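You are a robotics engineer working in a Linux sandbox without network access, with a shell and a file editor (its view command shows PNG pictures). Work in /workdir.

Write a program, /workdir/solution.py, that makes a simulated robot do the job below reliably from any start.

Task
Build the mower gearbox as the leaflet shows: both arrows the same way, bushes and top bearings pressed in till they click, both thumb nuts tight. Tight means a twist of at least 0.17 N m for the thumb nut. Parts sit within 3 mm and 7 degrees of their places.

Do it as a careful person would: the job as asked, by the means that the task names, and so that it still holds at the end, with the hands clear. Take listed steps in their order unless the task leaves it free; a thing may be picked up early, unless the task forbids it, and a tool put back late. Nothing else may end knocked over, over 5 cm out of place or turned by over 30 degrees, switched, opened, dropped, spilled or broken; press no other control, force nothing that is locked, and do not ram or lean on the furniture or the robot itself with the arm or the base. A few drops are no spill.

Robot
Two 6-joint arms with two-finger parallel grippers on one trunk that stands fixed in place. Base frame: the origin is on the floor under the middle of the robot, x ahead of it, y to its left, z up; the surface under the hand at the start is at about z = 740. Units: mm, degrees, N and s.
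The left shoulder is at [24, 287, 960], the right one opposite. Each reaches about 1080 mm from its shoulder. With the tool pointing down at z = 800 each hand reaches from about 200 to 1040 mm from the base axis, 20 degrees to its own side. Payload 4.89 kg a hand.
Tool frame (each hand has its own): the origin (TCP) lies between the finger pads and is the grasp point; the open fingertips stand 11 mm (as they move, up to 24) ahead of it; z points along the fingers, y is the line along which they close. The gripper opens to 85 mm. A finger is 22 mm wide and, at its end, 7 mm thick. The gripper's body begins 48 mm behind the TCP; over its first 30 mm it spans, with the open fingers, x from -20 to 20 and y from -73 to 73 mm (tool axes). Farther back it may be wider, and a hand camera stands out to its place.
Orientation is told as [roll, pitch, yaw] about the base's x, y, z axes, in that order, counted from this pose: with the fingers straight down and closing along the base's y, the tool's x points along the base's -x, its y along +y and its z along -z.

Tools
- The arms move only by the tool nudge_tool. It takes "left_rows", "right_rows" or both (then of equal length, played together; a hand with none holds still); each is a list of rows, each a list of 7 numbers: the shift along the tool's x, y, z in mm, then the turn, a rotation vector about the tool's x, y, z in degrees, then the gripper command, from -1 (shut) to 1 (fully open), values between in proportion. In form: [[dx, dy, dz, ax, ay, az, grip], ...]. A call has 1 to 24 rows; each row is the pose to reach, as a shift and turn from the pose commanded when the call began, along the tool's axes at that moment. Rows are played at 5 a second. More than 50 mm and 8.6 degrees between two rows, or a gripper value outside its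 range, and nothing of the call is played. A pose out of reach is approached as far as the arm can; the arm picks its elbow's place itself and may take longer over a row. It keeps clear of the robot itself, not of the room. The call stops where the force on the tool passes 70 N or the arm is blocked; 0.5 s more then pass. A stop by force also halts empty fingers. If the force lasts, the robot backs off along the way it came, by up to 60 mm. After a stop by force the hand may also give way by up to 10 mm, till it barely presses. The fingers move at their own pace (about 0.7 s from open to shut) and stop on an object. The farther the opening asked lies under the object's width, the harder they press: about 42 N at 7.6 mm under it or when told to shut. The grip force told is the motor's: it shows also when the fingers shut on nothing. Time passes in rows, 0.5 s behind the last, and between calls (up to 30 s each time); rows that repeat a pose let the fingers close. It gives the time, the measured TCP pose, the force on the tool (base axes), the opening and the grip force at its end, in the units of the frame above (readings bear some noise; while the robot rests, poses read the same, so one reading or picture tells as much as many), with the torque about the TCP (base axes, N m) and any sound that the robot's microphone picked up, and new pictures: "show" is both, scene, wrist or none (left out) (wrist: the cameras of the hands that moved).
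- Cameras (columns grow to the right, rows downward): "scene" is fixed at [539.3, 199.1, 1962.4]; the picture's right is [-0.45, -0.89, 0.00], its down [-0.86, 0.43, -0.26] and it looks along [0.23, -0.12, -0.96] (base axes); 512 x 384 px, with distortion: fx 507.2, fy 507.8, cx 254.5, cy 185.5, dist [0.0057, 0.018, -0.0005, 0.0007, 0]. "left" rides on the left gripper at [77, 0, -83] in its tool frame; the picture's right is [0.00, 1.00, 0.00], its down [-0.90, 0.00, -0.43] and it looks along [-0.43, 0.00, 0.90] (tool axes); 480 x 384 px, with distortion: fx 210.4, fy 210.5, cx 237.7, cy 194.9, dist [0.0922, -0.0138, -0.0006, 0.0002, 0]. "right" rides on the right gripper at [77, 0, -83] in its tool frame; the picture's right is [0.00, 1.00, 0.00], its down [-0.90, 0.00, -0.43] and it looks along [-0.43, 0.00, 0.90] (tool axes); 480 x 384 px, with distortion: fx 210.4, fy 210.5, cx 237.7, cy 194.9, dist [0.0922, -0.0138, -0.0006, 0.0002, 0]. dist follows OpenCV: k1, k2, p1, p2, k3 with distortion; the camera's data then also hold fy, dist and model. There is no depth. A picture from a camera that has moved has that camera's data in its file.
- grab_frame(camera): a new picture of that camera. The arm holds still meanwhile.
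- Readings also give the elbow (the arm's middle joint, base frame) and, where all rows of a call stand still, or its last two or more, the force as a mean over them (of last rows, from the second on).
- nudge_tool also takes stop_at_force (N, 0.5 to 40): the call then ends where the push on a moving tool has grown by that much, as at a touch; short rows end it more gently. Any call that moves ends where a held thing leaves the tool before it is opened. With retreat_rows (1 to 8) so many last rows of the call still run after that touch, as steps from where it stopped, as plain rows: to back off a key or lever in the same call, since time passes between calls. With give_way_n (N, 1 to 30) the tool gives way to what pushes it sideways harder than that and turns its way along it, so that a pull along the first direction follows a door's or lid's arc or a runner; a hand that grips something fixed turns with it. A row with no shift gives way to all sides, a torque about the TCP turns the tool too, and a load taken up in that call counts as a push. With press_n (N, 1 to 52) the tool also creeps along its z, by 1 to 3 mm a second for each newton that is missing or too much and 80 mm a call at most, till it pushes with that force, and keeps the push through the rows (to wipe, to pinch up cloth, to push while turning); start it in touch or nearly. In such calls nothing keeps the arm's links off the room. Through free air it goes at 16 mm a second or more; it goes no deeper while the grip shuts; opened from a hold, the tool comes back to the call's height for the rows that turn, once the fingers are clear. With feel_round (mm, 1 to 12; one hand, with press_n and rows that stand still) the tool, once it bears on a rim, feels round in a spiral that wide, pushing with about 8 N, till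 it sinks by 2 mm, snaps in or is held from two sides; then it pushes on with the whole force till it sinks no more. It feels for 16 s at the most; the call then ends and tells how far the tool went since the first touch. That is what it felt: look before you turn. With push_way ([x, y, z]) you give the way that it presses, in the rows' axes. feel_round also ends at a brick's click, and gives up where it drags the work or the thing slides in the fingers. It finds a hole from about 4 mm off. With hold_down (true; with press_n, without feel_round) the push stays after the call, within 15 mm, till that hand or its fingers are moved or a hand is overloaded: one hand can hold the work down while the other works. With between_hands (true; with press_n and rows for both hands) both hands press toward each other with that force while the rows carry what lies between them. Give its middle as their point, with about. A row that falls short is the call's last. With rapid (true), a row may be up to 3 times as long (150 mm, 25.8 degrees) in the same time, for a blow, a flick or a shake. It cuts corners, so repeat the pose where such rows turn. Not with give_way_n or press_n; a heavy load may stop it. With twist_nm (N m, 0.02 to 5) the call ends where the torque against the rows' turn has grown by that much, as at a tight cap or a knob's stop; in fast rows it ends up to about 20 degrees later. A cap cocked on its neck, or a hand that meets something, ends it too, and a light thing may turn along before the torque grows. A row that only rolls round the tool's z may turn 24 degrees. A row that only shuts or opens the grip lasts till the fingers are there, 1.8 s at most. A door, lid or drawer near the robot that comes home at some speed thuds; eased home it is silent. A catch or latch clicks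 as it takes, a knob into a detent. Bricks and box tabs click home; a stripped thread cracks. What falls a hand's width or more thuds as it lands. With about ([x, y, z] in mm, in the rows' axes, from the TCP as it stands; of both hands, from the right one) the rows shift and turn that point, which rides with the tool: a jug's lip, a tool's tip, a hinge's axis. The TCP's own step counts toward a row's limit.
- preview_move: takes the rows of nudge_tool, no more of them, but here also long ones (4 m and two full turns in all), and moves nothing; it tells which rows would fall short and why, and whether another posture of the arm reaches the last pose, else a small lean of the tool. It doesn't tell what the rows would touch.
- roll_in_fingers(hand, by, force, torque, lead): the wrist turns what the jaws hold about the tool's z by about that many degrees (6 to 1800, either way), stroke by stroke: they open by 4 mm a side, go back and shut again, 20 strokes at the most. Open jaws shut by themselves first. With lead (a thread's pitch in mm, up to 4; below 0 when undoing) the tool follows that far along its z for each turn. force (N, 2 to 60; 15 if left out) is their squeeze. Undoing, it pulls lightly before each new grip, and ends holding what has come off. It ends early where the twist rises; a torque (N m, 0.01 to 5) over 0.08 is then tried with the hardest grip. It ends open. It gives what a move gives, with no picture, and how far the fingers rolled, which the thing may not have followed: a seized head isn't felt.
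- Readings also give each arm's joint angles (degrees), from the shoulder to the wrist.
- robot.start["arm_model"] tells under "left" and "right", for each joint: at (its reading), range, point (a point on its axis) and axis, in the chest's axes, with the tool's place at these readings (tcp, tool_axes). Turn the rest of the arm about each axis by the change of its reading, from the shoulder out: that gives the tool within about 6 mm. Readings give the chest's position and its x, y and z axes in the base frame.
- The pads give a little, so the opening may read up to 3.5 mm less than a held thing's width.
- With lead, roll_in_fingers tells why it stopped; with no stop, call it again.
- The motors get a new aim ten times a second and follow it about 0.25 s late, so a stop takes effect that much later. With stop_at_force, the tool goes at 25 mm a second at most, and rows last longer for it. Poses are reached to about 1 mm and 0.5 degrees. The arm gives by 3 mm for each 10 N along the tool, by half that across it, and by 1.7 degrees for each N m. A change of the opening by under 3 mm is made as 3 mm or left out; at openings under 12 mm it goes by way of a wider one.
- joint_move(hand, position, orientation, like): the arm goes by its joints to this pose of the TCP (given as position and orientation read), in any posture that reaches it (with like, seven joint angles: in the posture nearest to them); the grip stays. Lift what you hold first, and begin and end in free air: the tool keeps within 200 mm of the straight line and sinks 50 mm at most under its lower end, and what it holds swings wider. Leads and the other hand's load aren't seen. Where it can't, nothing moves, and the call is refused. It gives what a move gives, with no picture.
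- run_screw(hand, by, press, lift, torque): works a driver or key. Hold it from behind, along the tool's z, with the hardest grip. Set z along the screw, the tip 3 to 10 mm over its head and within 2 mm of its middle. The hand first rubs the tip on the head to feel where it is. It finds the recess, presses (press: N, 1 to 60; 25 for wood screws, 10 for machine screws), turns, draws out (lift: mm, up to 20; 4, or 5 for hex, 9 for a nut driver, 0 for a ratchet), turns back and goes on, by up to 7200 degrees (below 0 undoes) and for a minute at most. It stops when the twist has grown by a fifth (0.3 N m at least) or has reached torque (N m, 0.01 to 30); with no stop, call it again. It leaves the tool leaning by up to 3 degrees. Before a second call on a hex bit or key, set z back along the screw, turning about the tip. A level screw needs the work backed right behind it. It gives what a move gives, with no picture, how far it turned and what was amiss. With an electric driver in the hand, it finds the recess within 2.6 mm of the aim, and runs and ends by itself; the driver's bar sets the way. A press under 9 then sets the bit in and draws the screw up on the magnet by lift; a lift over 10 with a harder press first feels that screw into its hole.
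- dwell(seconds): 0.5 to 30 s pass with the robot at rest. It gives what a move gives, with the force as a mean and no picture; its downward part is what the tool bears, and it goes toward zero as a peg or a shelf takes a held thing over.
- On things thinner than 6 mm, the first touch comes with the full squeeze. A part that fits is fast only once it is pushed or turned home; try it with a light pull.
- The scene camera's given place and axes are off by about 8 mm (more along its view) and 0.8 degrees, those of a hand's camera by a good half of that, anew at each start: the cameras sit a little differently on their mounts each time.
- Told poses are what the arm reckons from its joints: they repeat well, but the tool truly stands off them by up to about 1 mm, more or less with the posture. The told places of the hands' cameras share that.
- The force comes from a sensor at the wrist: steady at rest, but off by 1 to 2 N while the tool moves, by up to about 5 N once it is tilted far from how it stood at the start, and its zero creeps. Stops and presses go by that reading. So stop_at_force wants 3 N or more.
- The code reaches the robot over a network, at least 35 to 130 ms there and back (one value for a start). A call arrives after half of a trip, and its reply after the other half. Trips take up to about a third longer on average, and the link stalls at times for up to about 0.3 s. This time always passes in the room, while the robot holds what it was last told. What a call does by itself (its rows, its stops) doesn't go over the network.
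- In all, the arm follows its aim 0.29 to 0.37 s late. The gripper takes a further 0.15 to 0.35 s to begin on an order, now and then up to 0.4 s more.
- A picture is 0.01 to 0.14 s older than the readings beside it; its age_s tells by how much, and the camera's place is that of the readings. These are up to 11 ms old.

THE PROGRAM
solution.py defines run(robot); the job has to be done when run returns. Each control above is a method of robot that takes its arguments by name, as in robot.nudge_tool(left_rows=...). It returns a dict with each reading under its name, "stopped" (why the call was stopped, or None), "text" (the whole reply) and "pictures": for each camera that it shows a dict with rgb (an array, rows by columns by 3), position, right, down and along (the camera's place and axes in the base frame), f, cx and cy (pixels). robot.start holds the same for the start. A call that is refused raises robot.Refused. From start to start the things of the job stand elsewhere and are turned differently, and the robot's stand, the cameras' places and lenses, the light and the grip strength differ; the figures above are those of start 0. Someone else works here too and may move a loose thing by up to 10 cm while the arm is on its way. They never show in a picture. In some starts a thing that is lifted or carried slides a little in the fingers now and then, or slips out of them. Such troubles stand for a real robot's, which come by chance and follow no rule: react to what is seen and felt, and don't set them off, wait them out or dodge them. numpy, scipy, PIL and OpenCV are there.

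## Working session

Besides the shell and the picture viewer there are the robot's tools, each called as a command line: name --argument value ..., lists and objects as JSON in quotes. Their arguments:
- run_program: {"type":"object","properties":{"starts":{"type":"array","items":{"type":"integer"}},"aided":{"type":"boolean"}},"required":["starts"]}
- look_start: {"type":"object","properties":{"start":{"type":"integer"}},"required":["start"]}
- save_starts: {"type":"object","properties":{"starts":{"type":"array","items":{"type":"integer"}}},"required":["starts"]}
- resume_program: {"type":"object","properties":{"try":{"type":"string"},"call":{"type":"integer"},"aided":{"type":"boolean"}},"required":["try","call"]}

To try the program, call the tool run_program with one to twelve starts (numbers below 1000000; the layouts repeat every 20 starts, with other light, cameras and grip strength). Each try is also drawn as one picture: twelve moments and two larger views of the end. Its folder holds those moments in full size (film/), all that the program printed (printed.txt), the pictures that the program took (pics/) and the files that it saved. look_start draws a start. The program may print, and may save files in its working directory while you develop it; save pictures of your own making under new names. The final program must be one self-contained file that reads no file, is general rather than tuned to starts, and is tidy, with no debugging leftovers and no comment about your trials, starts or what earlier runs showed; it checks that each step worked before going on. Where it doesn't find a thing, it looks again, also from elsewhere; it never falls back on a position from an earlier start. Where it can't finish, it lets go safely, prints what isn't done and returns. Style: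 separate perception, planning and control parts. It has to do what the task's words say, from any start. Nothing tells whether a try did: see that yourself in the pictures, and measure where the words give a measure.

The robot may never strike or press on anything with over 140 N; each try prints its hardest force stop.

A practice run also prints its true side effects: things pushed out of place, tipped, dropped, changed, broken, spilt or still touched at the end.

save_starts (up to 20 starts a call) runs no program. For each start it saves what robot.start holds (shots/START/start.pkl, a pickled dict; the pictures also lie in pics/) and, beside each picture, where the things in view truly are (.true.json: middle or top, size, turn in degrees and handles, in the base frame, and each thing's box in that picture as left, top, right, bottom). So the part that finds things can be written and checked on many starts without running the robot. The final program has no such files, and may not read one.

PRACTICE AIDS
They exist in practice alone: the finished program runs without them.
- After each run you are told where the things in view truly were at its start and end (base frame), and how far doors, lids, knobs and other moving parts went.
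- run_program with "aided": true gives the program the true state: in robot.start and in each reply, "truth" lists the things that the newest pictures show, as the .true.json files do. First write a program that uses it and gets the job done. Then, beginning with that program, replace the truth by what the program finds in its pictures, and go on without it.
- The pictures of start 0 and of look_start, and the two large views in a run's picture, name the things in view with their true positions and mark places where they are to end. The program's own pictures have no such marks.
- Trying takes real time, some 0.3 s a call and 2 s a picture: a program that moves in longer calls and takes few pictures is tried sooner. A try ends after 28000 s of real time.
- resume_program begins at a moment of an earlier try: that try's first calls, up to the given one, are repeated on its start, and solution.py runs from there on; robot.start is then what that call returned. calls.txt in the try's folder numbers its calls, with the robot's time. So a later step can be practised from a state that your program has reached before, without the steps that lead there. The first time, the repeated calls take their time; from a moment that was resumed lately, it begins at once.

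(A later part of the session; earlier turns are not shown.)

```bash
cd /workdir; ls; ls src dev; wc -l src/*.py dev/*.py; cat src/00_head.py src/05_kit.py src/10_view.py
```

```text
__pycache__
dev
pics
runs
shots
solution.py
src
start0
tmp
dev:
b.sh
ba1.py
ba2.py
c1.py
c2.py
c3.py
log.py
m1.py
m2.py
mlib.py
per.py
reach.py
vw.py
x1.py
x2.py
x3.py
xlib.py

src:
00_head.py
05_kit.py
10_view.py
12_base.py
14_parts.py
20_reach.py
30_arm.py
   60 src/00_head.py
   41 src/05_kit.py
  252 src/10_view.py
  197 src/12_base.py
   48 src/14_parts.py
   66 src/20_reach.py
   92 src/30_arm.py
   31 dev/ba1.py
   31 dev/ba2.py
  112 dev/c1.py
   31 dev/c2.py
   29 dev/c3.py
   20 dev/log.py
   19 dev/m1.py
   35 dev/m2.py
   67 dev/mlib.py
   22 dev/per.py
   25 dev/reach.py
   39 dev/vw.py
   29 dev/x1.py
   48 dev/x2.py
   26 dev/x3.py
   51 dev/xlib.py
 1371 total
"""Builds the mower gearbox of the leaflet with two arms.

The file has five parts: the kit's measures, perception, planning, control and the job itself.
Lengths are in mm, angles in degrees and forces in N, all in the robot's base frame.
"""
import itertools
import re
from dataclasses import dataclass, field, replace

import cv2
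import numpy as np
from scipy.ndimage import gaussian_filter1d, maximum_filter
from scipy.optimize import least_squares
from scipy.spatial.transform import Rotation

UP = np.array([0.0, 0.0, 1.0])
TOOL_DOWN = np.diag([-1.0, 1.0, -1.0])


def wrap(angle):
    return (angle + 180.0) % 360.0 - 180.0


def turn_about(axis, angle):
    return Rotation.from_rotvec(np.multiply.outer(angle, axis), degrees=True).as_matrix()


def heading(yaw):
    return np.array([np.cos(np.radians(yaw)), np.sin(np.radians(yaw)), 0.0])


def apart(a, b):
    """The level distance between two points."""
    return float(np.hypot(a[0] - b[0], a[1] - b[1]))


@dataclass(frozen=True)
class Pose:
    """A tool pose whose fingers close along a level line.

    At yaw 0 the camera is on the robot's side. A tilt below 0 lifts the camera.
    """
    position: np.ndarray
    yaw: float = 0.0
    tilt: float = 0.0

    @property
    def axes(self):
        return turn_about(UP, self.yaw) @ turn_about([0, -1, 0], self.tilt) @ TOOL_DOWN

    def moved(self, shift):
        return replace(self, position=self.position + shift)

    def raised(self, height):
        return self.moved(height * UP)

    def at_height(self, z):
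        return self.raised(z - self.position[2])


# ----------------------------------------------------------------------------------------------
# The kit. The base's and the cover's own frames lie under their middle hole, x along the arrow.
# ----------------------------------------------------------------------------------------------

BENCH_Z = 740.0
HOLES = (43.125, 0.0, -43.125)
STUDS = (86.25, -98.25)
BODY_MIDDLE = -6.0
FLANGE_TOP, DECK_TOP, STUD_TOP = 7.0, 18.0, 87.0
COVER_SHOULDER, COVER_TOP = 44.0, 56.0


@dataclass(frozen=True, eq=False)
class Kind:
    """A kind of round part. Heights count from its foot as it stands on the bench."""
    name: str
    count: int
    height: float
    radius: float
    bore: float
    mouth: float          # how far under the top the bore's edge lies
    rims: tuple           # visible circles: height, radius
    walls: tuple          # smooth cylinders: bottom, top, radius
    cores: tuple          # other cylinders that hide what is behind them
    grip_width: float
    grip_height: float    # where the fingertips end when they hold it


BUSH = Kind('bush', 3, 18, 11, 5.4, 1.2, ((17.5, 11), (10, 11), (0.5, 7.5)), ((10, 17.5, 11), (0.5, 10, 7.5)), (), 22, 10.5)
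DOWEL = Kind('dowel', 2, 22, 6, 3.9, 0, ((21.1, 5.9), (0.7, 5.9)), ((0.7, 21.1, 5.9),), (), 12, 13)
SPACER = Kind('spacer', 1, 12, 9, 5.2, 0.5, ((12, 8.95), (0.8, 8.95)), ((0.8, 12, 8.95),), (), 18, 3)
LARGE_GEAR = Kind('large gear', 1, 23, 30, 5.3, 0.5, ((22.2, 11.2), (9.7, 24.5)), ((9.7, 22.2, 11.2),), ((0, 9.7, 24.5),), 22, 13)
DOUBLE_GEAR = Kind('double gear', 1, 32, 30, 5.35, 0.5, ((31.2, 11.2), (21.6, 24.6)), ((21.6, 31.2, 11.2),), ((12, 21.6, 24.6), (0, 12, 11)), 22, 23.5)
SMALL_GEAR = Kind('small gear', 1, 20, 17, 5.4, 0.4, ((19.3, 11.1),), ((10, 19.3, 11.1),), ((0, 10, 11),), 22, 11.5)
NUT = Kind('thumb nut', 2, 14, 12, 4.4, 1.0, ((13.2, 11.9), (0.7, 11.9)), ((0.7, 13.2, 11.9),), (), 24, 4)
BEARING = Kind('top bearing', 3, 16, 12.5, 5.5, 0, ((16, 9.3), (14.5, 12.5), (8, 12.5), (0.5, 9)), ((8, 14.5, 12.5), (0.5, 8, 9)), (), 25, 8.5)
PULLEY = Kind('pulley', 1, 23, 25, 5.2, 0, ((23, 11), (14, 11), (14, 25), (2, 25)), ((14, 23, 11),), ((12.5, 14, 25),), 22, 15.5)
SHORT_SHAFT = Kind('short shaft', 2, 74, 5, 0, 0, ((74, 3.9), (72.9, 5)), ((25, 72.9, 5),), (), 10, 56)
LONG_SHAFT = Kind('long shaft', 1, 94, 5, 0, 0, ((94, 3.9), (92.9, 5)), ((25, 92.9, 5),), (), 10, 76)


# ----------------------------------------------------------------------------------------------
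# Perception: pictures and outlines
# ----------------------------------------------------------------------------------------------

def fingertip_lead(opening):
    """How far the fingertips stand ahead of the TCP."""
    return float(np.interp(opening, [0, 12, 21, 32, 42.5, 53, 64, 75, 85], [24.1, 24.4, 24.3, 23.7, 22.5, 20.7, 18.1, 14.9, 11.0]))


def hand_boxes(opening):
    """The hand as boxes (x, y and z spans in the tool frame); the last three lie behind the camera."""
    tip, gap = fingertip_lead(opening), opening / 2
    finger = [((-11, 11), (gap, gap + 7.5), (tip - 7, tip)),
              ((-11, 11), (gap, gap + 13.5), (tip - 38, tip - 7)),
              ((-19, 19), (gap, gap + 32), (tip - 56, tip - 38)),
              ((-20, 20), (14, max(gap + 32, 66)), (-90, tip - 56))]
    mirrored = [(x, (-y[1], -y[0]), z) for x, y, z in finger]
    return finger + mirrored + [((-20, 20), (-26, 26), (-100, -48)), ((60, 98), (-14, 14), (-118, -76)),
                                ((-58, -28), (-20, 20), (-118, -78)), ((-40, 40), (-40, 40), (-200, -98))]


class Camera:
    """A hand camera with what has been learnt about it: its true mount and its colour cast."""

    def __init__(self):
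        self.error = np.zeros(6)
        self.wood = np.zeros(2)
        self.told_mounts = []

    def told_mount(self):
        places, axes = zip(*self.told_mounts)
        return np.mean(places, 0), Rotation.from_matrix(np.array(axes)).mean().as_matrix()


class View:
    """One picture of a hand camera, with the pose of the tool that carried it."""

    def __init__(self, picture, camera, tool_place, tool_axes, opening):
        self.camera, self.opening = camera, opening
        self.rgb = np.asarray(picture['rgb'])
        self.told_place = np.array(picture['position'], float)
        self.told_axes = Rotation.from_matrix(np.array([picture['right'], picture['down'], picture['along']]).T).as_matrix()
        self.focus = np.array([picture['f'], picture.get('fy', picture['f'])])
        self.centre = np.array([picture['cx'], picture['cy']])
        self.lens = np.array(picture.get('dist', np.zeros(5)), float)
        camera.told_mounts.append((tool_axes.T @ (self.told_place - tool_place), tool_axes.T @ self.told_axes))
        place, axes = camera.told_mount()
        self.tool_axes = self.told_axes @ axes.T
        self.tool_place = self.told_place - self.tool_axes @ place
        self.mount(camera.error)

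    def mount(self, error):
        """Sets the camera off its told pose by a shift and a turn in its own axes."""
        self.eye = self.told_place + self.told_axes @ error[:3]
        self.axes = self.told_axes @ Rotation.from_rotvec(error[3:], degrees=True).as_matrix()
        self.cache = {}

    def cached(self, key, make):
        if key not in self.cache:
            self.cache[key] = make()
        return self.cache[key]

    def project(self, points):
        local = (points - self.eye) @ self.axes
        depth = np.maximum(local[..., 2], 1.0)
        x, y = np.clip(local[..., 0] / depth, -1.6, 1.6), np.clip(local[..., 1] / depth, -1.6, 1.6)
        k1, k2, p1, p2, k3 = self.lens
        r = x * x + y * y
        gain = 1 + r * (k1 + r * (k2 + r * k3))
        bent = np.stack([x * gain + 2 * p1 * x * y + p2 * (r + 2 * x * x), y * gain + p1 * (r + 2 * y * y) + 2 * p2 * x * y], -1)
        return bent * self.focus + self.centre

    def on_level(self, pixels, z):
        """Where the rays through these pixels meet the level z."""
        matrix = np.array([[self.focus[0], 0, self.centre[0]], [0, self.focus[1], self.centre[1]], [0, 0, 1]])
        flat = cv2.undistortPoints(np.asarray(pixels, float).reshape(-1, 1, 2), matrix, self.lens)[:, 0]
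        rays = np.c_[flat, np.ones(len(flat))] @ self.axes.T
        return self.eye + rays * ((z - self.eye[2]) / np.minimum(rays[:, 2], -1e-3))[:, None]

    @staticmethod
    def sample(image, pixels, method=cv2.INTER_LINEAR):
        flat = pixels.reshape(-1, 2).astype(np.float32)
        rows = -(-len(flat) // 4096)
        grid = np.resize(flat, (rows, min(len(flat), 4096), 2)) if len(flat) else np.zeros((1, 1, 2), np.float32)
        values = cv2.remap(image, grid, None, method).reshape(-1, *image.shape[2:])
        return values[:len(flat)].reshape(*pixels.shape[:-1], *image.shape[2:])

    @property
    def tones(self):
        """The picture on a scale where equal steps are about equally visible."""
        return self.cached('tones', lambda: np.log(self.rgb.astype(np.float32) + 25))

    @property
    def hues(self):
        """Per pixel, how much redder and how much bluer than the bench's wood it is."""
        def make():
            red, green, blue = np.log(cv2.GaussianBlur(self.rgb.astype(np.float32), (0, 0), 0.7) + 6).transpose(2, 0, 1)
            return np.dstack([red - green, blue - green])
        return self.cached('hues', make) - self.camera.wood.astype(np.float32)

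    @property
    def clear(self):
        """1 where the picture shows neither the hand nor its own border."""
        def make():
            mask = np.zeros(self.rgb.shape[:2], np.uint8)
            mask[5:-3, 3:-3] = 1
            for box in hand_boxes(self.opening)[:-3]:
                corners = np.array(list(itertools.product(*box))) @ self.tool_axes.T + self.tool_place
                hull = cv2.convexHull(np.round(self.project(corners)).astype(np.int32))
                cv2.fillConvexPoly(mask, hull, 0)
            return cv2.erode(mask, np.ones((3, 3), np.uint8)).astype(np.float32)
        return self.cached('clear', make)

    def sees(self, points):
        return self.sample(self.clear, self.project(points)) > 0.9

    def edge_field(self, blur):
        """Per pixel, the way towards the brighter side and the doubled angle across any edge of colour."""
        def make():
            smooth = cv2.GaussianBlur(self.tones, (0, 0), blur)
            gx, gy = (cv2.Scharr(smooth, -1, *order) / 32 for order in ((1, 0), (0, 1)))
            faint = (0.03 / np.hypot(blur, 0.7)) ** 2
            xx, xy, yy = (gx * gx).mean(2), (gx * gy).mean(2), (gy * gy).mean(2)
            gx, gy = gx.mean(2), gy.mean(2)
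            size, energy = np.sqrt(gx * gx + gy * gy + faint), xx + yy + faint
            return (np.dstack([gx / size, gy / size, (xx - yy) / energy, 2 * xy / energy]) * self.clear[..., None]).astype(np.float32)
        return self.cached(('edges', blur), make)


@dataclass
class Outline:
    """Points on a thing's edges with their tangents.

    Sign 1 means that the tangent's right side is the brighter one, -1 the darker one, 0 either.
    """
    points: np.ndarray
    tangents: np.ndarray
    signs: np.ndarray

    @staticmethod
    def circle(centre, radius, sign=0, count=28):
        angles = (np.arange(count) + 0.5) * 2 * np.pi / count
        out = np.c_[np.cos(angles), np.sin(angles), 0 * angles]
        return Outline(np.array(centre) + radius * out, np.cross(UP, out), np.full(count, sign))

    @staticmethod
    def line(start, end, sign=0, spacing=4.0):
        start, way = np.array(start, float), np.subtract(end, start)
        count = max(1, round(np.linalg.norm(way) / spacing))
        steps = (np.arange(count)[:, None] + 0.5) / count
        return Outline(start + steps * way, np.tile(way / np.linalg.norm(way), (count, 1)), np.full(count, sign))

    @staticmethod
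    def polygon(corners, z, sign=0, spacing=4.0):
        return Outline.join([Outline.line((*a, z), (*b, z), sign, spacing) for a, b in zip(corners, corners[1:] + corners[:1])])

    @staticmethod
    def join(outlines):
        return Outline(*(np.concatenate([getattr(o, name) for o in outlines]) for name in ('points', 'tangents', 'signs')))

    def only(self, chosen):
        return Outline(self.points[chosen], self.tangents[chosen], self.signs[chosen])

    def placed(self, place, axes=np.eye(3)):
        return Outline(self.points @ axes.T + place, self.tangents @ axes.T, self.signs)

    def in_picture(self, view):
        """The outline's pixels, and their unit normals towards the tangents' right side."""
        pixels = view.project(self.points)
        along = view.project(self.points + 0.1 * self.tangents) - pixels
        return pixels, np.c_[-along[:, 1], along[:, 0]] / np.maximum(np.linalg.norm(along, axis=1, keepdims=True), 1e-9)


def match(view, outline, shifts, blur):
    """For each shift of the outline, the sum of its points' agreement with the picture's edges (each up to 1)."""
    _, normals = outline.in_picture(view)
    nx, ny = normals.T
    either = outline.signs == 0
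    weights = np.c_[nx * outline.signs, ny * outline.signs, (nx * nx - ny * ny) * either, 2 * nx * ny * either]
    pixels = view.project(outline.points + np.asarray(shifts)[:, None])
    return np.einsum('spk,pk->s', view.sample(view.edge_field(blur), pixels), weights)


def level_grid(half, step):
    """Level shifts that fill a square."""
    line = np.arange(-round(half / step), round(half / step) + 1) * step
    return np.array([(x, y, 0.0) for x in line for y in line])


def trace(view, outline, reach):
    """Finds the picture's edges next to an outline: their pixels, their normals and which were found."""
    pixels, normals = outline.in_picture(view)
    steps = np.arange(-reach - 1.75, reach + 1.8, 0.25)
    profile = view.sample(view.cached('float', lambda: view.rgb.astype(np.float32)),
                          pixels[:, None] + steps[:, None] * normals[:, None], cv2.INTER_CUBIC)
    slope = 4 * gaussian_filter1d(profile, 2.0, axis=1, order=1, mode='nearest')[:, 6:-6]
    signs = outline.signs[:, None]
    strength = np.where(signs == 0, np.sqrt((slope ** 2).mean(2)), slope.mean(2) * signs)
    peaks = (strength[:, 1:-1] >= strength[:, :-2]) & (strength[:, 1:-1] >= strength[:, 2:])
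    best = (peaks * strength[:, 1:-1] * np.exp(-0.5 * (steps[7:-7] / reach) ** 2)).argmax(1)
    rows = np.arange(len(best))
    before, top, after = (strength[rows, best + k] for k in range(3))
    offset = steps[7:-7][best] + 0.125 * (before - after) / np.minimum(before - 2 * top + after, -1e-6)
    found = peaks[rows, best] & (top > 3.5) & (view.sample(view.clear, pixels) > 0.9)
    return pixels + np.where(found, offset, 0)[:, None] * normals, normals, found


@dataclass
class Fit:
    values: np.ndarray
    share: float
    count: int
    doubt: np.ndarray


def fit_outline(views, outline_for, pose_of, start, slack, reaches=(2.0, 1.25)):
    """Moves an outline onto the edges of pictures.

    outline_for(view, values) gives the thing's visible outline in its own frame, pose_of(values) its place
    and axes, and slack how far each value may be off its start. The fit tells which share of the outline lies on edges.
    """
    start = values = np.array(start, float)
    for reach in reaches:
        traced, visible = [], 0
        for view in views:
            outline = outline_for(view, values)
            placed = outline.placed(*pose_of(values))
            pixels, normals, found = trace(view, placed, reach)
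            traced.append((view, outline.points[found], pixels[found], normals[found]))
            visible += view.sees(placed.points).sum()

        def misses(trial):
            place, axes = pose_of(trial)
            off = [((view.project(points @ axes.T + place) - pixels) * normals).sum(1) for view, points, pixels, normals in traced]
            return np.concatenate(off + [0.3 * (trial - start) / slack])

        result = least_squares(misses, values, loss=soft_loss(len(start)), f_scale=0.3 * reach, x_scale='jac', max_nfev=15)
        values = result.x
    hits = int((np.abs(result.fun[:-len(start)]) < 0.6).sum())
    doubt = 0.3 * np.sqrt(np.diag(np.linalg.pinv(result.jac.T @ result.jac)))
    return Fit(values, hits / max(visible, 1), hits, doubt)


def soft_loss(plain):
    """A loss that shrugs off stray edges, but is a plain square for the last terms."""
    def loss(squares):
        rho = np.array([np.log1p(squares), 1 / (1 + squares), np.zeros_like(squares)])
        rho[0, -plain:], rho[1, -plain:] = squares[-plain:], 1
        return rho
    return loss
```

```bash
cd /workdir; cat src/12_base.py src/14_parts.py src/20_reach.py
```

```text
# ----------------------------------------------------------------------------------------------
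# Perception: the base, the cover and the cameras' mounts
# ----------------------------------------------------------------------------------------------

@dataclass(frozen=True)
class Frame:
    """The place and heading of a thing that stands level."""
    place: np.ndarray
    yaw: float

    @property
    def axes(self):
        return turn_about(UP, self.yaw)

    def point(self, along, across=0.0, height=0.0):
        return self.place + self.axes @ [along, across, height]

    def local(self, points):
        return (points - self.place) @ self.axes


def level_pose(values):
    return values[:3], turn_about(UP, values[3])


def arrow_outline(tail, across, z, sign):
    corners = [(0, -2.5), (17, -2.5), (17, -6.2), (30, 0), (17, 6.2), (17, 2.5), (0, 2.5)]
    return Outline.polygon([(tail + x, across + y) for x, y in corners], z, sign, 3.0)


def straight_sides(half_length, half_width, corner, z, spacing=5.0):
    """The straight stretches round a rounded rectangle about the body's middle, counter-clockwise."""
    a, b, m = half_length, half_width, BODY_MIDDLE
    ends = [((m - a + corner, -b), (m + a - corner, -b)), ((m + a, corner - b), (m + a, b - corner)),
            ((m + a - corner, b), (m - a + corner, b)), ((m - a, b - corner), (m - a, corner - b))]
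    return Outline.join([Outline.line((*p, z), (*q, z), 0, spacing) for p, q in ends])


def facing_away(outline, eye):
    """The stretches of a counter-clockwise top edge whose side wall the eye cannot see."""
    return outline.only((np.cross(outline.tangents, UP) * (eye - outline.points)).sum(1) < 0)


def hidden_by_block(points, eye, half_width, top):
    """Which points lie behind the gearbox's body, if that is so wide and reaches up to top."""
    heights = np.linspace(points[:, 2] + 0.5, top, 8)
    on_ray = points + ((heights - points[:, 2]) / (eye[2] - points[:, 2]))[..., None] * (eye - points)
    corner = np.maximum(np.abs(on_ray[..., :2] - [BODY_MIDDLE, 0]) - [106 - 22, half_width - 22], 0)
    return (np.linalg.norm(corner, axis=-1) < 23).any(0) & (points[:, 2] < top - 1)


def base_outline(eye, bare=True, covered=False):
    """The base's edges as seen from eye, in the base's own frame."""
    dots = [Outline.circle((BODY_MIDDLE + x, y, FLANGE_TOP), 3.25, 1, 14) for x in (-112.2, 112.2) for y in (-39.1, 39.1)]
    edges = dots + [facing_away(straight_sides(122, 50, 16, FLANGE_TOP), eye)]
    if not covered:
        edges += [arrow_outline(28.3, 24.0, DECK_TOP, 1)]
    if bare:
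        edges += [Outline.circle((x, 0, DECK_TOP), 7.8, 1) for x in HOLES] + [Outline.circle((x, 0, DECK_TOP), 6.25, 1, 20) for x in STUDS]
    outline = Outline.join(edges)
    return outline.only(~hidden_by_block(outline.points, eye, 40, DECK_TOP + covered * COVER_SHOULDER))


def cover_outline(eye, bare=True):
    """The cover's edges as seen from eye, in the cover's own frame."""
    edges = [straight_sides(106, 21, 16, COVER_TOP), facing_away(straight_sides(106, 40, 30, COVER_SHOULDER), eye),
             arrow_outline(29.0, 30.3, COVER_SHOULDER, -1)]
    if bare:
        edges += [Outline.circle((x, 0, COVER_TOP), 9.3, 1) for x in HOLES] + [Outline.circle((x, 0, COVER_TOP), 5.4, 1, 20) for x in STUDS]
    outline = Outline.join(edges)
    return outline.only(~hidden_by_block(outline.points, eye, 21, COVER_TOP))


def locate_body(views, outline_from, guess, spread=4.0, swing=2.0, heights=(0.0,)):
    """Finds the base or the cover within so many mm and degrees of a guess. Gives its frame and the fit."""
    for blur, step, turn in ((2.5, 2.5, 2.0), (1.0, 1.0, 0.7)):
        shifts, trials = level_grid(spread, step), []
        for height, yaw in itertools.product(heights, guess.yaw + turn * np.arange(-round(swing / turn), round(swing / turn) + 1)):
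            frame = Frame(guess.place + height * UP, yaw)
            scores = sum(match(view, outline_from(frame.local(view.eye)).placed(frame.place, frame.axes), shifts, blur) for view in views)
            trials.append((scores.max(), Frame(frame.place + shifts[scores.argmax()], yaw)))
        guess = max(trials, key=lambda trial: trial[0])[1]
        spread, swing, heights = 3.0, 1.4, (0.0,) if len(heights) == 1 else (-2.0, 0.0, 2.0)
    fit = fit_outline(views, lambda view, _: outline_from(guess.local(view.eye)), level_pose,
                      [*guess.place, guess.yaw], [5, 5, 1 if len(heights) == 1 else 5, 5])
    return Frame(fit.values[:3], fit.values[3]), fit


class Chart:
    """Something that pictures show, laid out over the bench and averaged over those pictures."""
    STEP = 3.0
    XS, YS = np.arange(500.0, 1230.0, STEP), np.arange(-820.0, 820.0, STEP)

    def __init__(self, views, image_of, z):
        points = np.stack(np.broadcast_arrays(self.XS[:, None], self.YS[None], z), -1)
        total, self.weight = np.zeros(points.shape[:2]), np.zeros(points.shape[:2])
        for view in views:
            steep = (view.eye[2] - z) / np.linalg.norm(points - view.eye, axis=-1)
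            near = steep > 0.55
            pixels = view.project(points[near])
            weight = view.sample(view.clear, pixels) * steep[near] ** 6
            total[near] += weight * view.sample(image_of(view).astype(np.float32), pixels)
            self.weight[near] += weight
        self.seen = self.weight > 1e-3
        self.values = (total / np.maximum(self.weight, 1e-6)).astype(np.float32)

    def places(self, chosen):
        rows, columns = np.nonzero(chosen)
        return np.c_[self.XS[rows], self.YS[columns]]

    def oblongs(self, half_length, half_width, count=3):
        """The middles and headings where the chart is most like a lone oblong of this size."""
        signed = np.where(self.seen, self.values - 0.5, 0).astype(np.float32)
        line = np.arange(-50, 51) * self.STEP
        yaws, scores = np.arange(0.0, 180.0, 4.0), []
        for yaw in yaws:
            x, y = line[:, None], line[None]
            c, s, _ = heading(yaw)
            outside = np.maximum(np.abs(c * x + s * y) - half_length, np.abs(c * y - s * x) - half_width)
            inner, rim = outside < 0, (outside > 6) & (outside < 20)
            scores.append(cv2.filter2D(signed, -1, (inner / inner.sum() - rim / rim.sum()).astype(np.float32), borderType=cv2.BORDER_CONSTANT))
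        best, turned = np.max(scores, 0), np.argmax(scores, 0)
        rows, columns = np.nonzero((best == maximum_filter(best, 31)) & (best > 0.4))
        order = np.argsort(-best[rows, columns])[:count]
        return [(np.array([self.XS[r], self.YS[c], BENCH_Z]), yaws[turned[r, c]]) for r, c in zip(rows[order], columns[order])]


def greyness(view):
    return np.clip((view.hues[..., 1] - 0.17) / 0.2, 0, 1)


def redness(view):
    return np.clip((view.hues[..., 0] - 0.25) / 0.2, 0, 1)


def learn_wood(views):
    """Takes the commonest hue of a camera's pictures of the bench as that of the wood."""
    camera = views[0].camera
    hues = np.concatenate([view.hues[view.clear > 0][::7] for view in views]) + camera.wood
    warmth = hues[:, 0] - hues[:, 1]
    camera.wood = np.median(hues[warmth > 0.6 * np.percentile(warmth, 75)], 0)


def best_views(views, point, count):
    """The views that show a point most squarely."""
    seeing = [view for view in views if view.sees(point + level_grid(40, 20)).mean() > 0.5]
    return sorted(seeing, key=lambda view: apart(view.eye, point))[:count]


def find_body(views, outline_from, tint, level, half_size, heights=(0.0,)):
    """Searches pictures of the bench for the base or the cover, by colour first and then by its edges."""
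    found = []
    for middle, yaw in Chart(views, tint, BENCH_Z + level).oblongs(*half_size):
        for view, turn in itertools.product(best_views(views, middle, 2), (yaw, yaw + 180)):
            guess = Frame(middle - BODY_MIDDLE * heading(turn), turn)
            found.append(locate_body([view], outline_from, guess, 20.0, 6.0, heights))
        if any(fit.share > 0.6 for _, fit in found):
            break
    found = [(frame, fit) for frame, fit in found if fit.share > 0.45 and fit.count > 70]
    return max(found, key=lambda pair: pair[1].count)[0] if found else None


def calibrate(views, guess):
    """Finds a camera's true mount from pictures of the bare base. Gives the base's frame, or None."""
    camera = views[0].camera
    frames = [locate_body([view], base_outline, guess, 25.0, 4.0, (-12.0, -6.0, 0.0, 6.0, 12.0)) for view in views]
    good = [(view, frame) for view, (frame, fit) in zip(views, frames) if fit.share > 0.45 and fit.count > 60]
    if len(good) < 4:
        return None
    values = np.r_[camera.error, guess.place[:2], BENCH_Z, guess.yaw]
    for reach in (2.0, 1.5, 1.25):
        traced = []
        for view, frame in good:
            outline = base_outline(frame.local(view.eye))
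            pixels, normals, found = trace(view, outline.placed(frame.place, frame.axes), reach)
            traced.append((view, outline.points[found], pixels[found], normals[found]))

        def misses(trial):
            place, axes = level_pose(trial[6:])
            off = []
            for view, points, pixels, normals in traced:
                view.mount(trial[:6])
                off.append(((view.project(points @ axes.T + place) - pixels) * normals).sum(1))
            return off + [[3 * (trial[8] - BENCH_Z)]]

        values = least_squares(lambda trial: np.concatenate(misses(trial)), values, loss=soft_loss(1), f_scale=0.3 * reach, x_scale='jac').x
        errors = [np.median(np.abs(off)) for off in misses(values)[:-1]]
        base = Frame(values[6:9], values[9])
        good = [(view, base) for view, _ in good]
    agreed = max(errors) < 0.35
    if agreed:
        camera.error = values[:6]
    for view in views:
        view.mount(camera.error)
    return base if agreed else None


# ----------------------------------------------------------------------------------------------
# Perception: the round parts
# ----------------------------------------------------------------------------------------------

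def hidden_by_tiers(points, eye, tiers):
    """Which points lie behind a stack of cylinders on the z axis."""
    ray = eye - points
    rise = np.where(np.abs(ray[:, 2]) < 1e-6, 1e-6, ray[:, 2])
    closest = -(points[:, :2] * ray[:, :2]).sum(1) / np.maximum((ray[:, :2] ** 2).sum(1), 1e-9)
    hidden = np.zeros(len(points), bool)
    for bottom, top, radius in tiers:
        ends = np.clip(np.sort([(bottom + 0.2 - points[:, 2]) / rise, (top - 0.2 - points[:, 2]) / rise], 0), 0, 1)
        nearest = points[:, :2] + np.clip(closest, *ends)[:, None] * ray[:, :2]
        hidden |= (ends[1] > ends[0]) & (np.linalg.norm(nearest, axis=1) < radius - 0.1)
    return hidden


def part_outline(kind, eye):
    """A part's edges as seen from eye, in its own frame: the origin under its middle, z along its axis."""
    def rim(z, radius, sign=0):
        return Outline.circle((0, 0, z), radius, sign, int(np.clip(3.2 * radius, 20, 48)))

    edges = [rim(z, radius) for z, radius in kind.rims]
    off_axis, towards = np.hypot(eye[0], eye[1]), np.degrees(np.arctan2(eye[1], eye[0]))
    slant = off_axis / np.linalg.norm(eye - kind.height / 2 * UP)
    for bottom, top, radius in kind.walls:
        if off_axis > 1.5 * radius and (top - bottom) * slant > 2.5:
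            for side in (-1, 1):
                foot = radius * heading(towards + side * np.degrees(np.arccos(radius / off_axis)))
                edges.append(Outline.line(foot + bottom * UP, foot + top * UP, 0, 2.0 / slant))
    outline = Outline.join(edges)
    outline = outline.only(~hidden_by_tiers(outline.points, eye, kind.walls + kind.cores))
    if kind.bore and not 0 < eye[2] < kind.height:
        outline = Outline.join([outline, rim(kind.height - kind.mouth, kind.bore, 1) if eye[2] > 0 else rim(kind.mouth, kind.bore, -1)])
    return outline


def locate_part(views, kind, guess, spread):
    """Finds an upright part within so many mm of a guess at its foot. Gives the foot and the fit."""
    for blur, step in ((2.0, 1.5), (1.0, 0.6)):
        shifts = level_grid(spread, step)
        scores = sum(match(view, part_outline(kind, view.eye - guess).placed(guess), shifts, blur) for view in views)
        guess, spread = guess + shifts[scores.argmax()], 2.4
    fit = fit_outline(views, lambda view, _: part_outline(kind, view.eye - guess), lambda values: (np.r_[values, guess[2]], np.eye(3)),
                      guess[:2], [3, 3])
    return np.r_[fit.values, guess[2]], fit


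# ----------------------------------------------------------------------------------------------
# Planning: reach and room
# ----------------------------------------------------------------------------------------------

EYE_IN_TOOL = np.array([77.0, 0.0, -83.0])


class Reach:
    """What one arm reaches in its working posture, from the lengths of its links."""

    def __init__(self, model, chest):
        point, axis = np.array(model['point']) + chest, np.array(model['axis'])
        self.shoulder = point[0]
        self.upper = np.linalg.norm(np.cross(point[3] - point[1], axis[1]))
        self.fore = np.linalg.norm(np.cross(point[4] - point[3], axis[1]))
        self.offset = (point[6] - point[0]) @ axis[1]
        self.wrist = abs((point[6] - point[5]) @ axis[5])
        self.hand = abs((np.array(model['tcp']) + chest - point[5]) @ axis[6])

    def solve(self, pose):
        """The elbow's bend, the wrist's roll and the arm's azimuth."""
        axes = pose.axes
        out = pose.position - self.hand * axes[:, 2] - self.shoulder
        azimuth = np.degrees(np.arctan2(out[1], out[0]) - np.arcsin(np.clip(self.offset / np.hypot(out[0], out[1]), -1, 1)))
        across = heading(azimuth + 90)
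        link = np.cross(axes[:, 2], across)
        link /= np.linalg.norm(link)
        span = out - self.wrist * link - self.offset * across
        bend = (span @ span - self.upper ** 2 - self.fore ** 2) / (2 * self.upper * self.fore)
        return np.degrees(np.arccos(np.clip(bend, -1, 1))), np.degrees(np.arctan2(-axes[:, 1] @ link, -axes[:, 0] @ link)), azimuth

    def azimuth(self, point):
        return self.solve(Pose(point))[2]

    def holds(self, pose, bend=20.0):
        elbow, roll, _ = self.solve(pose)
        return bend <= elbow <= 135 and abs(roll) <= 168

    def unwound(self, pose):
        """The same pose, with its yaw counted as the wrist has to roll."""
        azimuth = self.solve(pose)[2]
        return replace(pose, yaw=azimuth + wrap(pose.yaw - azimuth))

    def nearest(self, pose, bend=16.0):
        """The pose, drawn towards the shoulder till the arm reaches it."""
        inward = (self.shoulder - pose.position) * [1, 1, 0]
        step = 3 * inward / np.linalg.norm(inward)
        for _ in range(150):
            if self.solve(pose)[0] >= bend:
                break
            pose = pose.moved(step)
        return pose


def eye_at(place, yaw, tilt):
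    """The tool pose that brings the camera to a place."""
    turned = Pose(np.array(place, float), yaw, tilt)
    return turned.moved(-turned.axes @ EYE_IN_TOOL)


def sighting(target, distance, yaw, tilt, slant=20.0):
    """The tool pose whose camera sees a target from so far, along a ray that slants so much from the fingers."""
    ray = Pose(target, yaw, tilt).axes @ [-np.sin(np.radians(slant)), 0, np.cos(np.radians(slant))]
    return eye_at(target - distance * ray, yaw, tilt)
```

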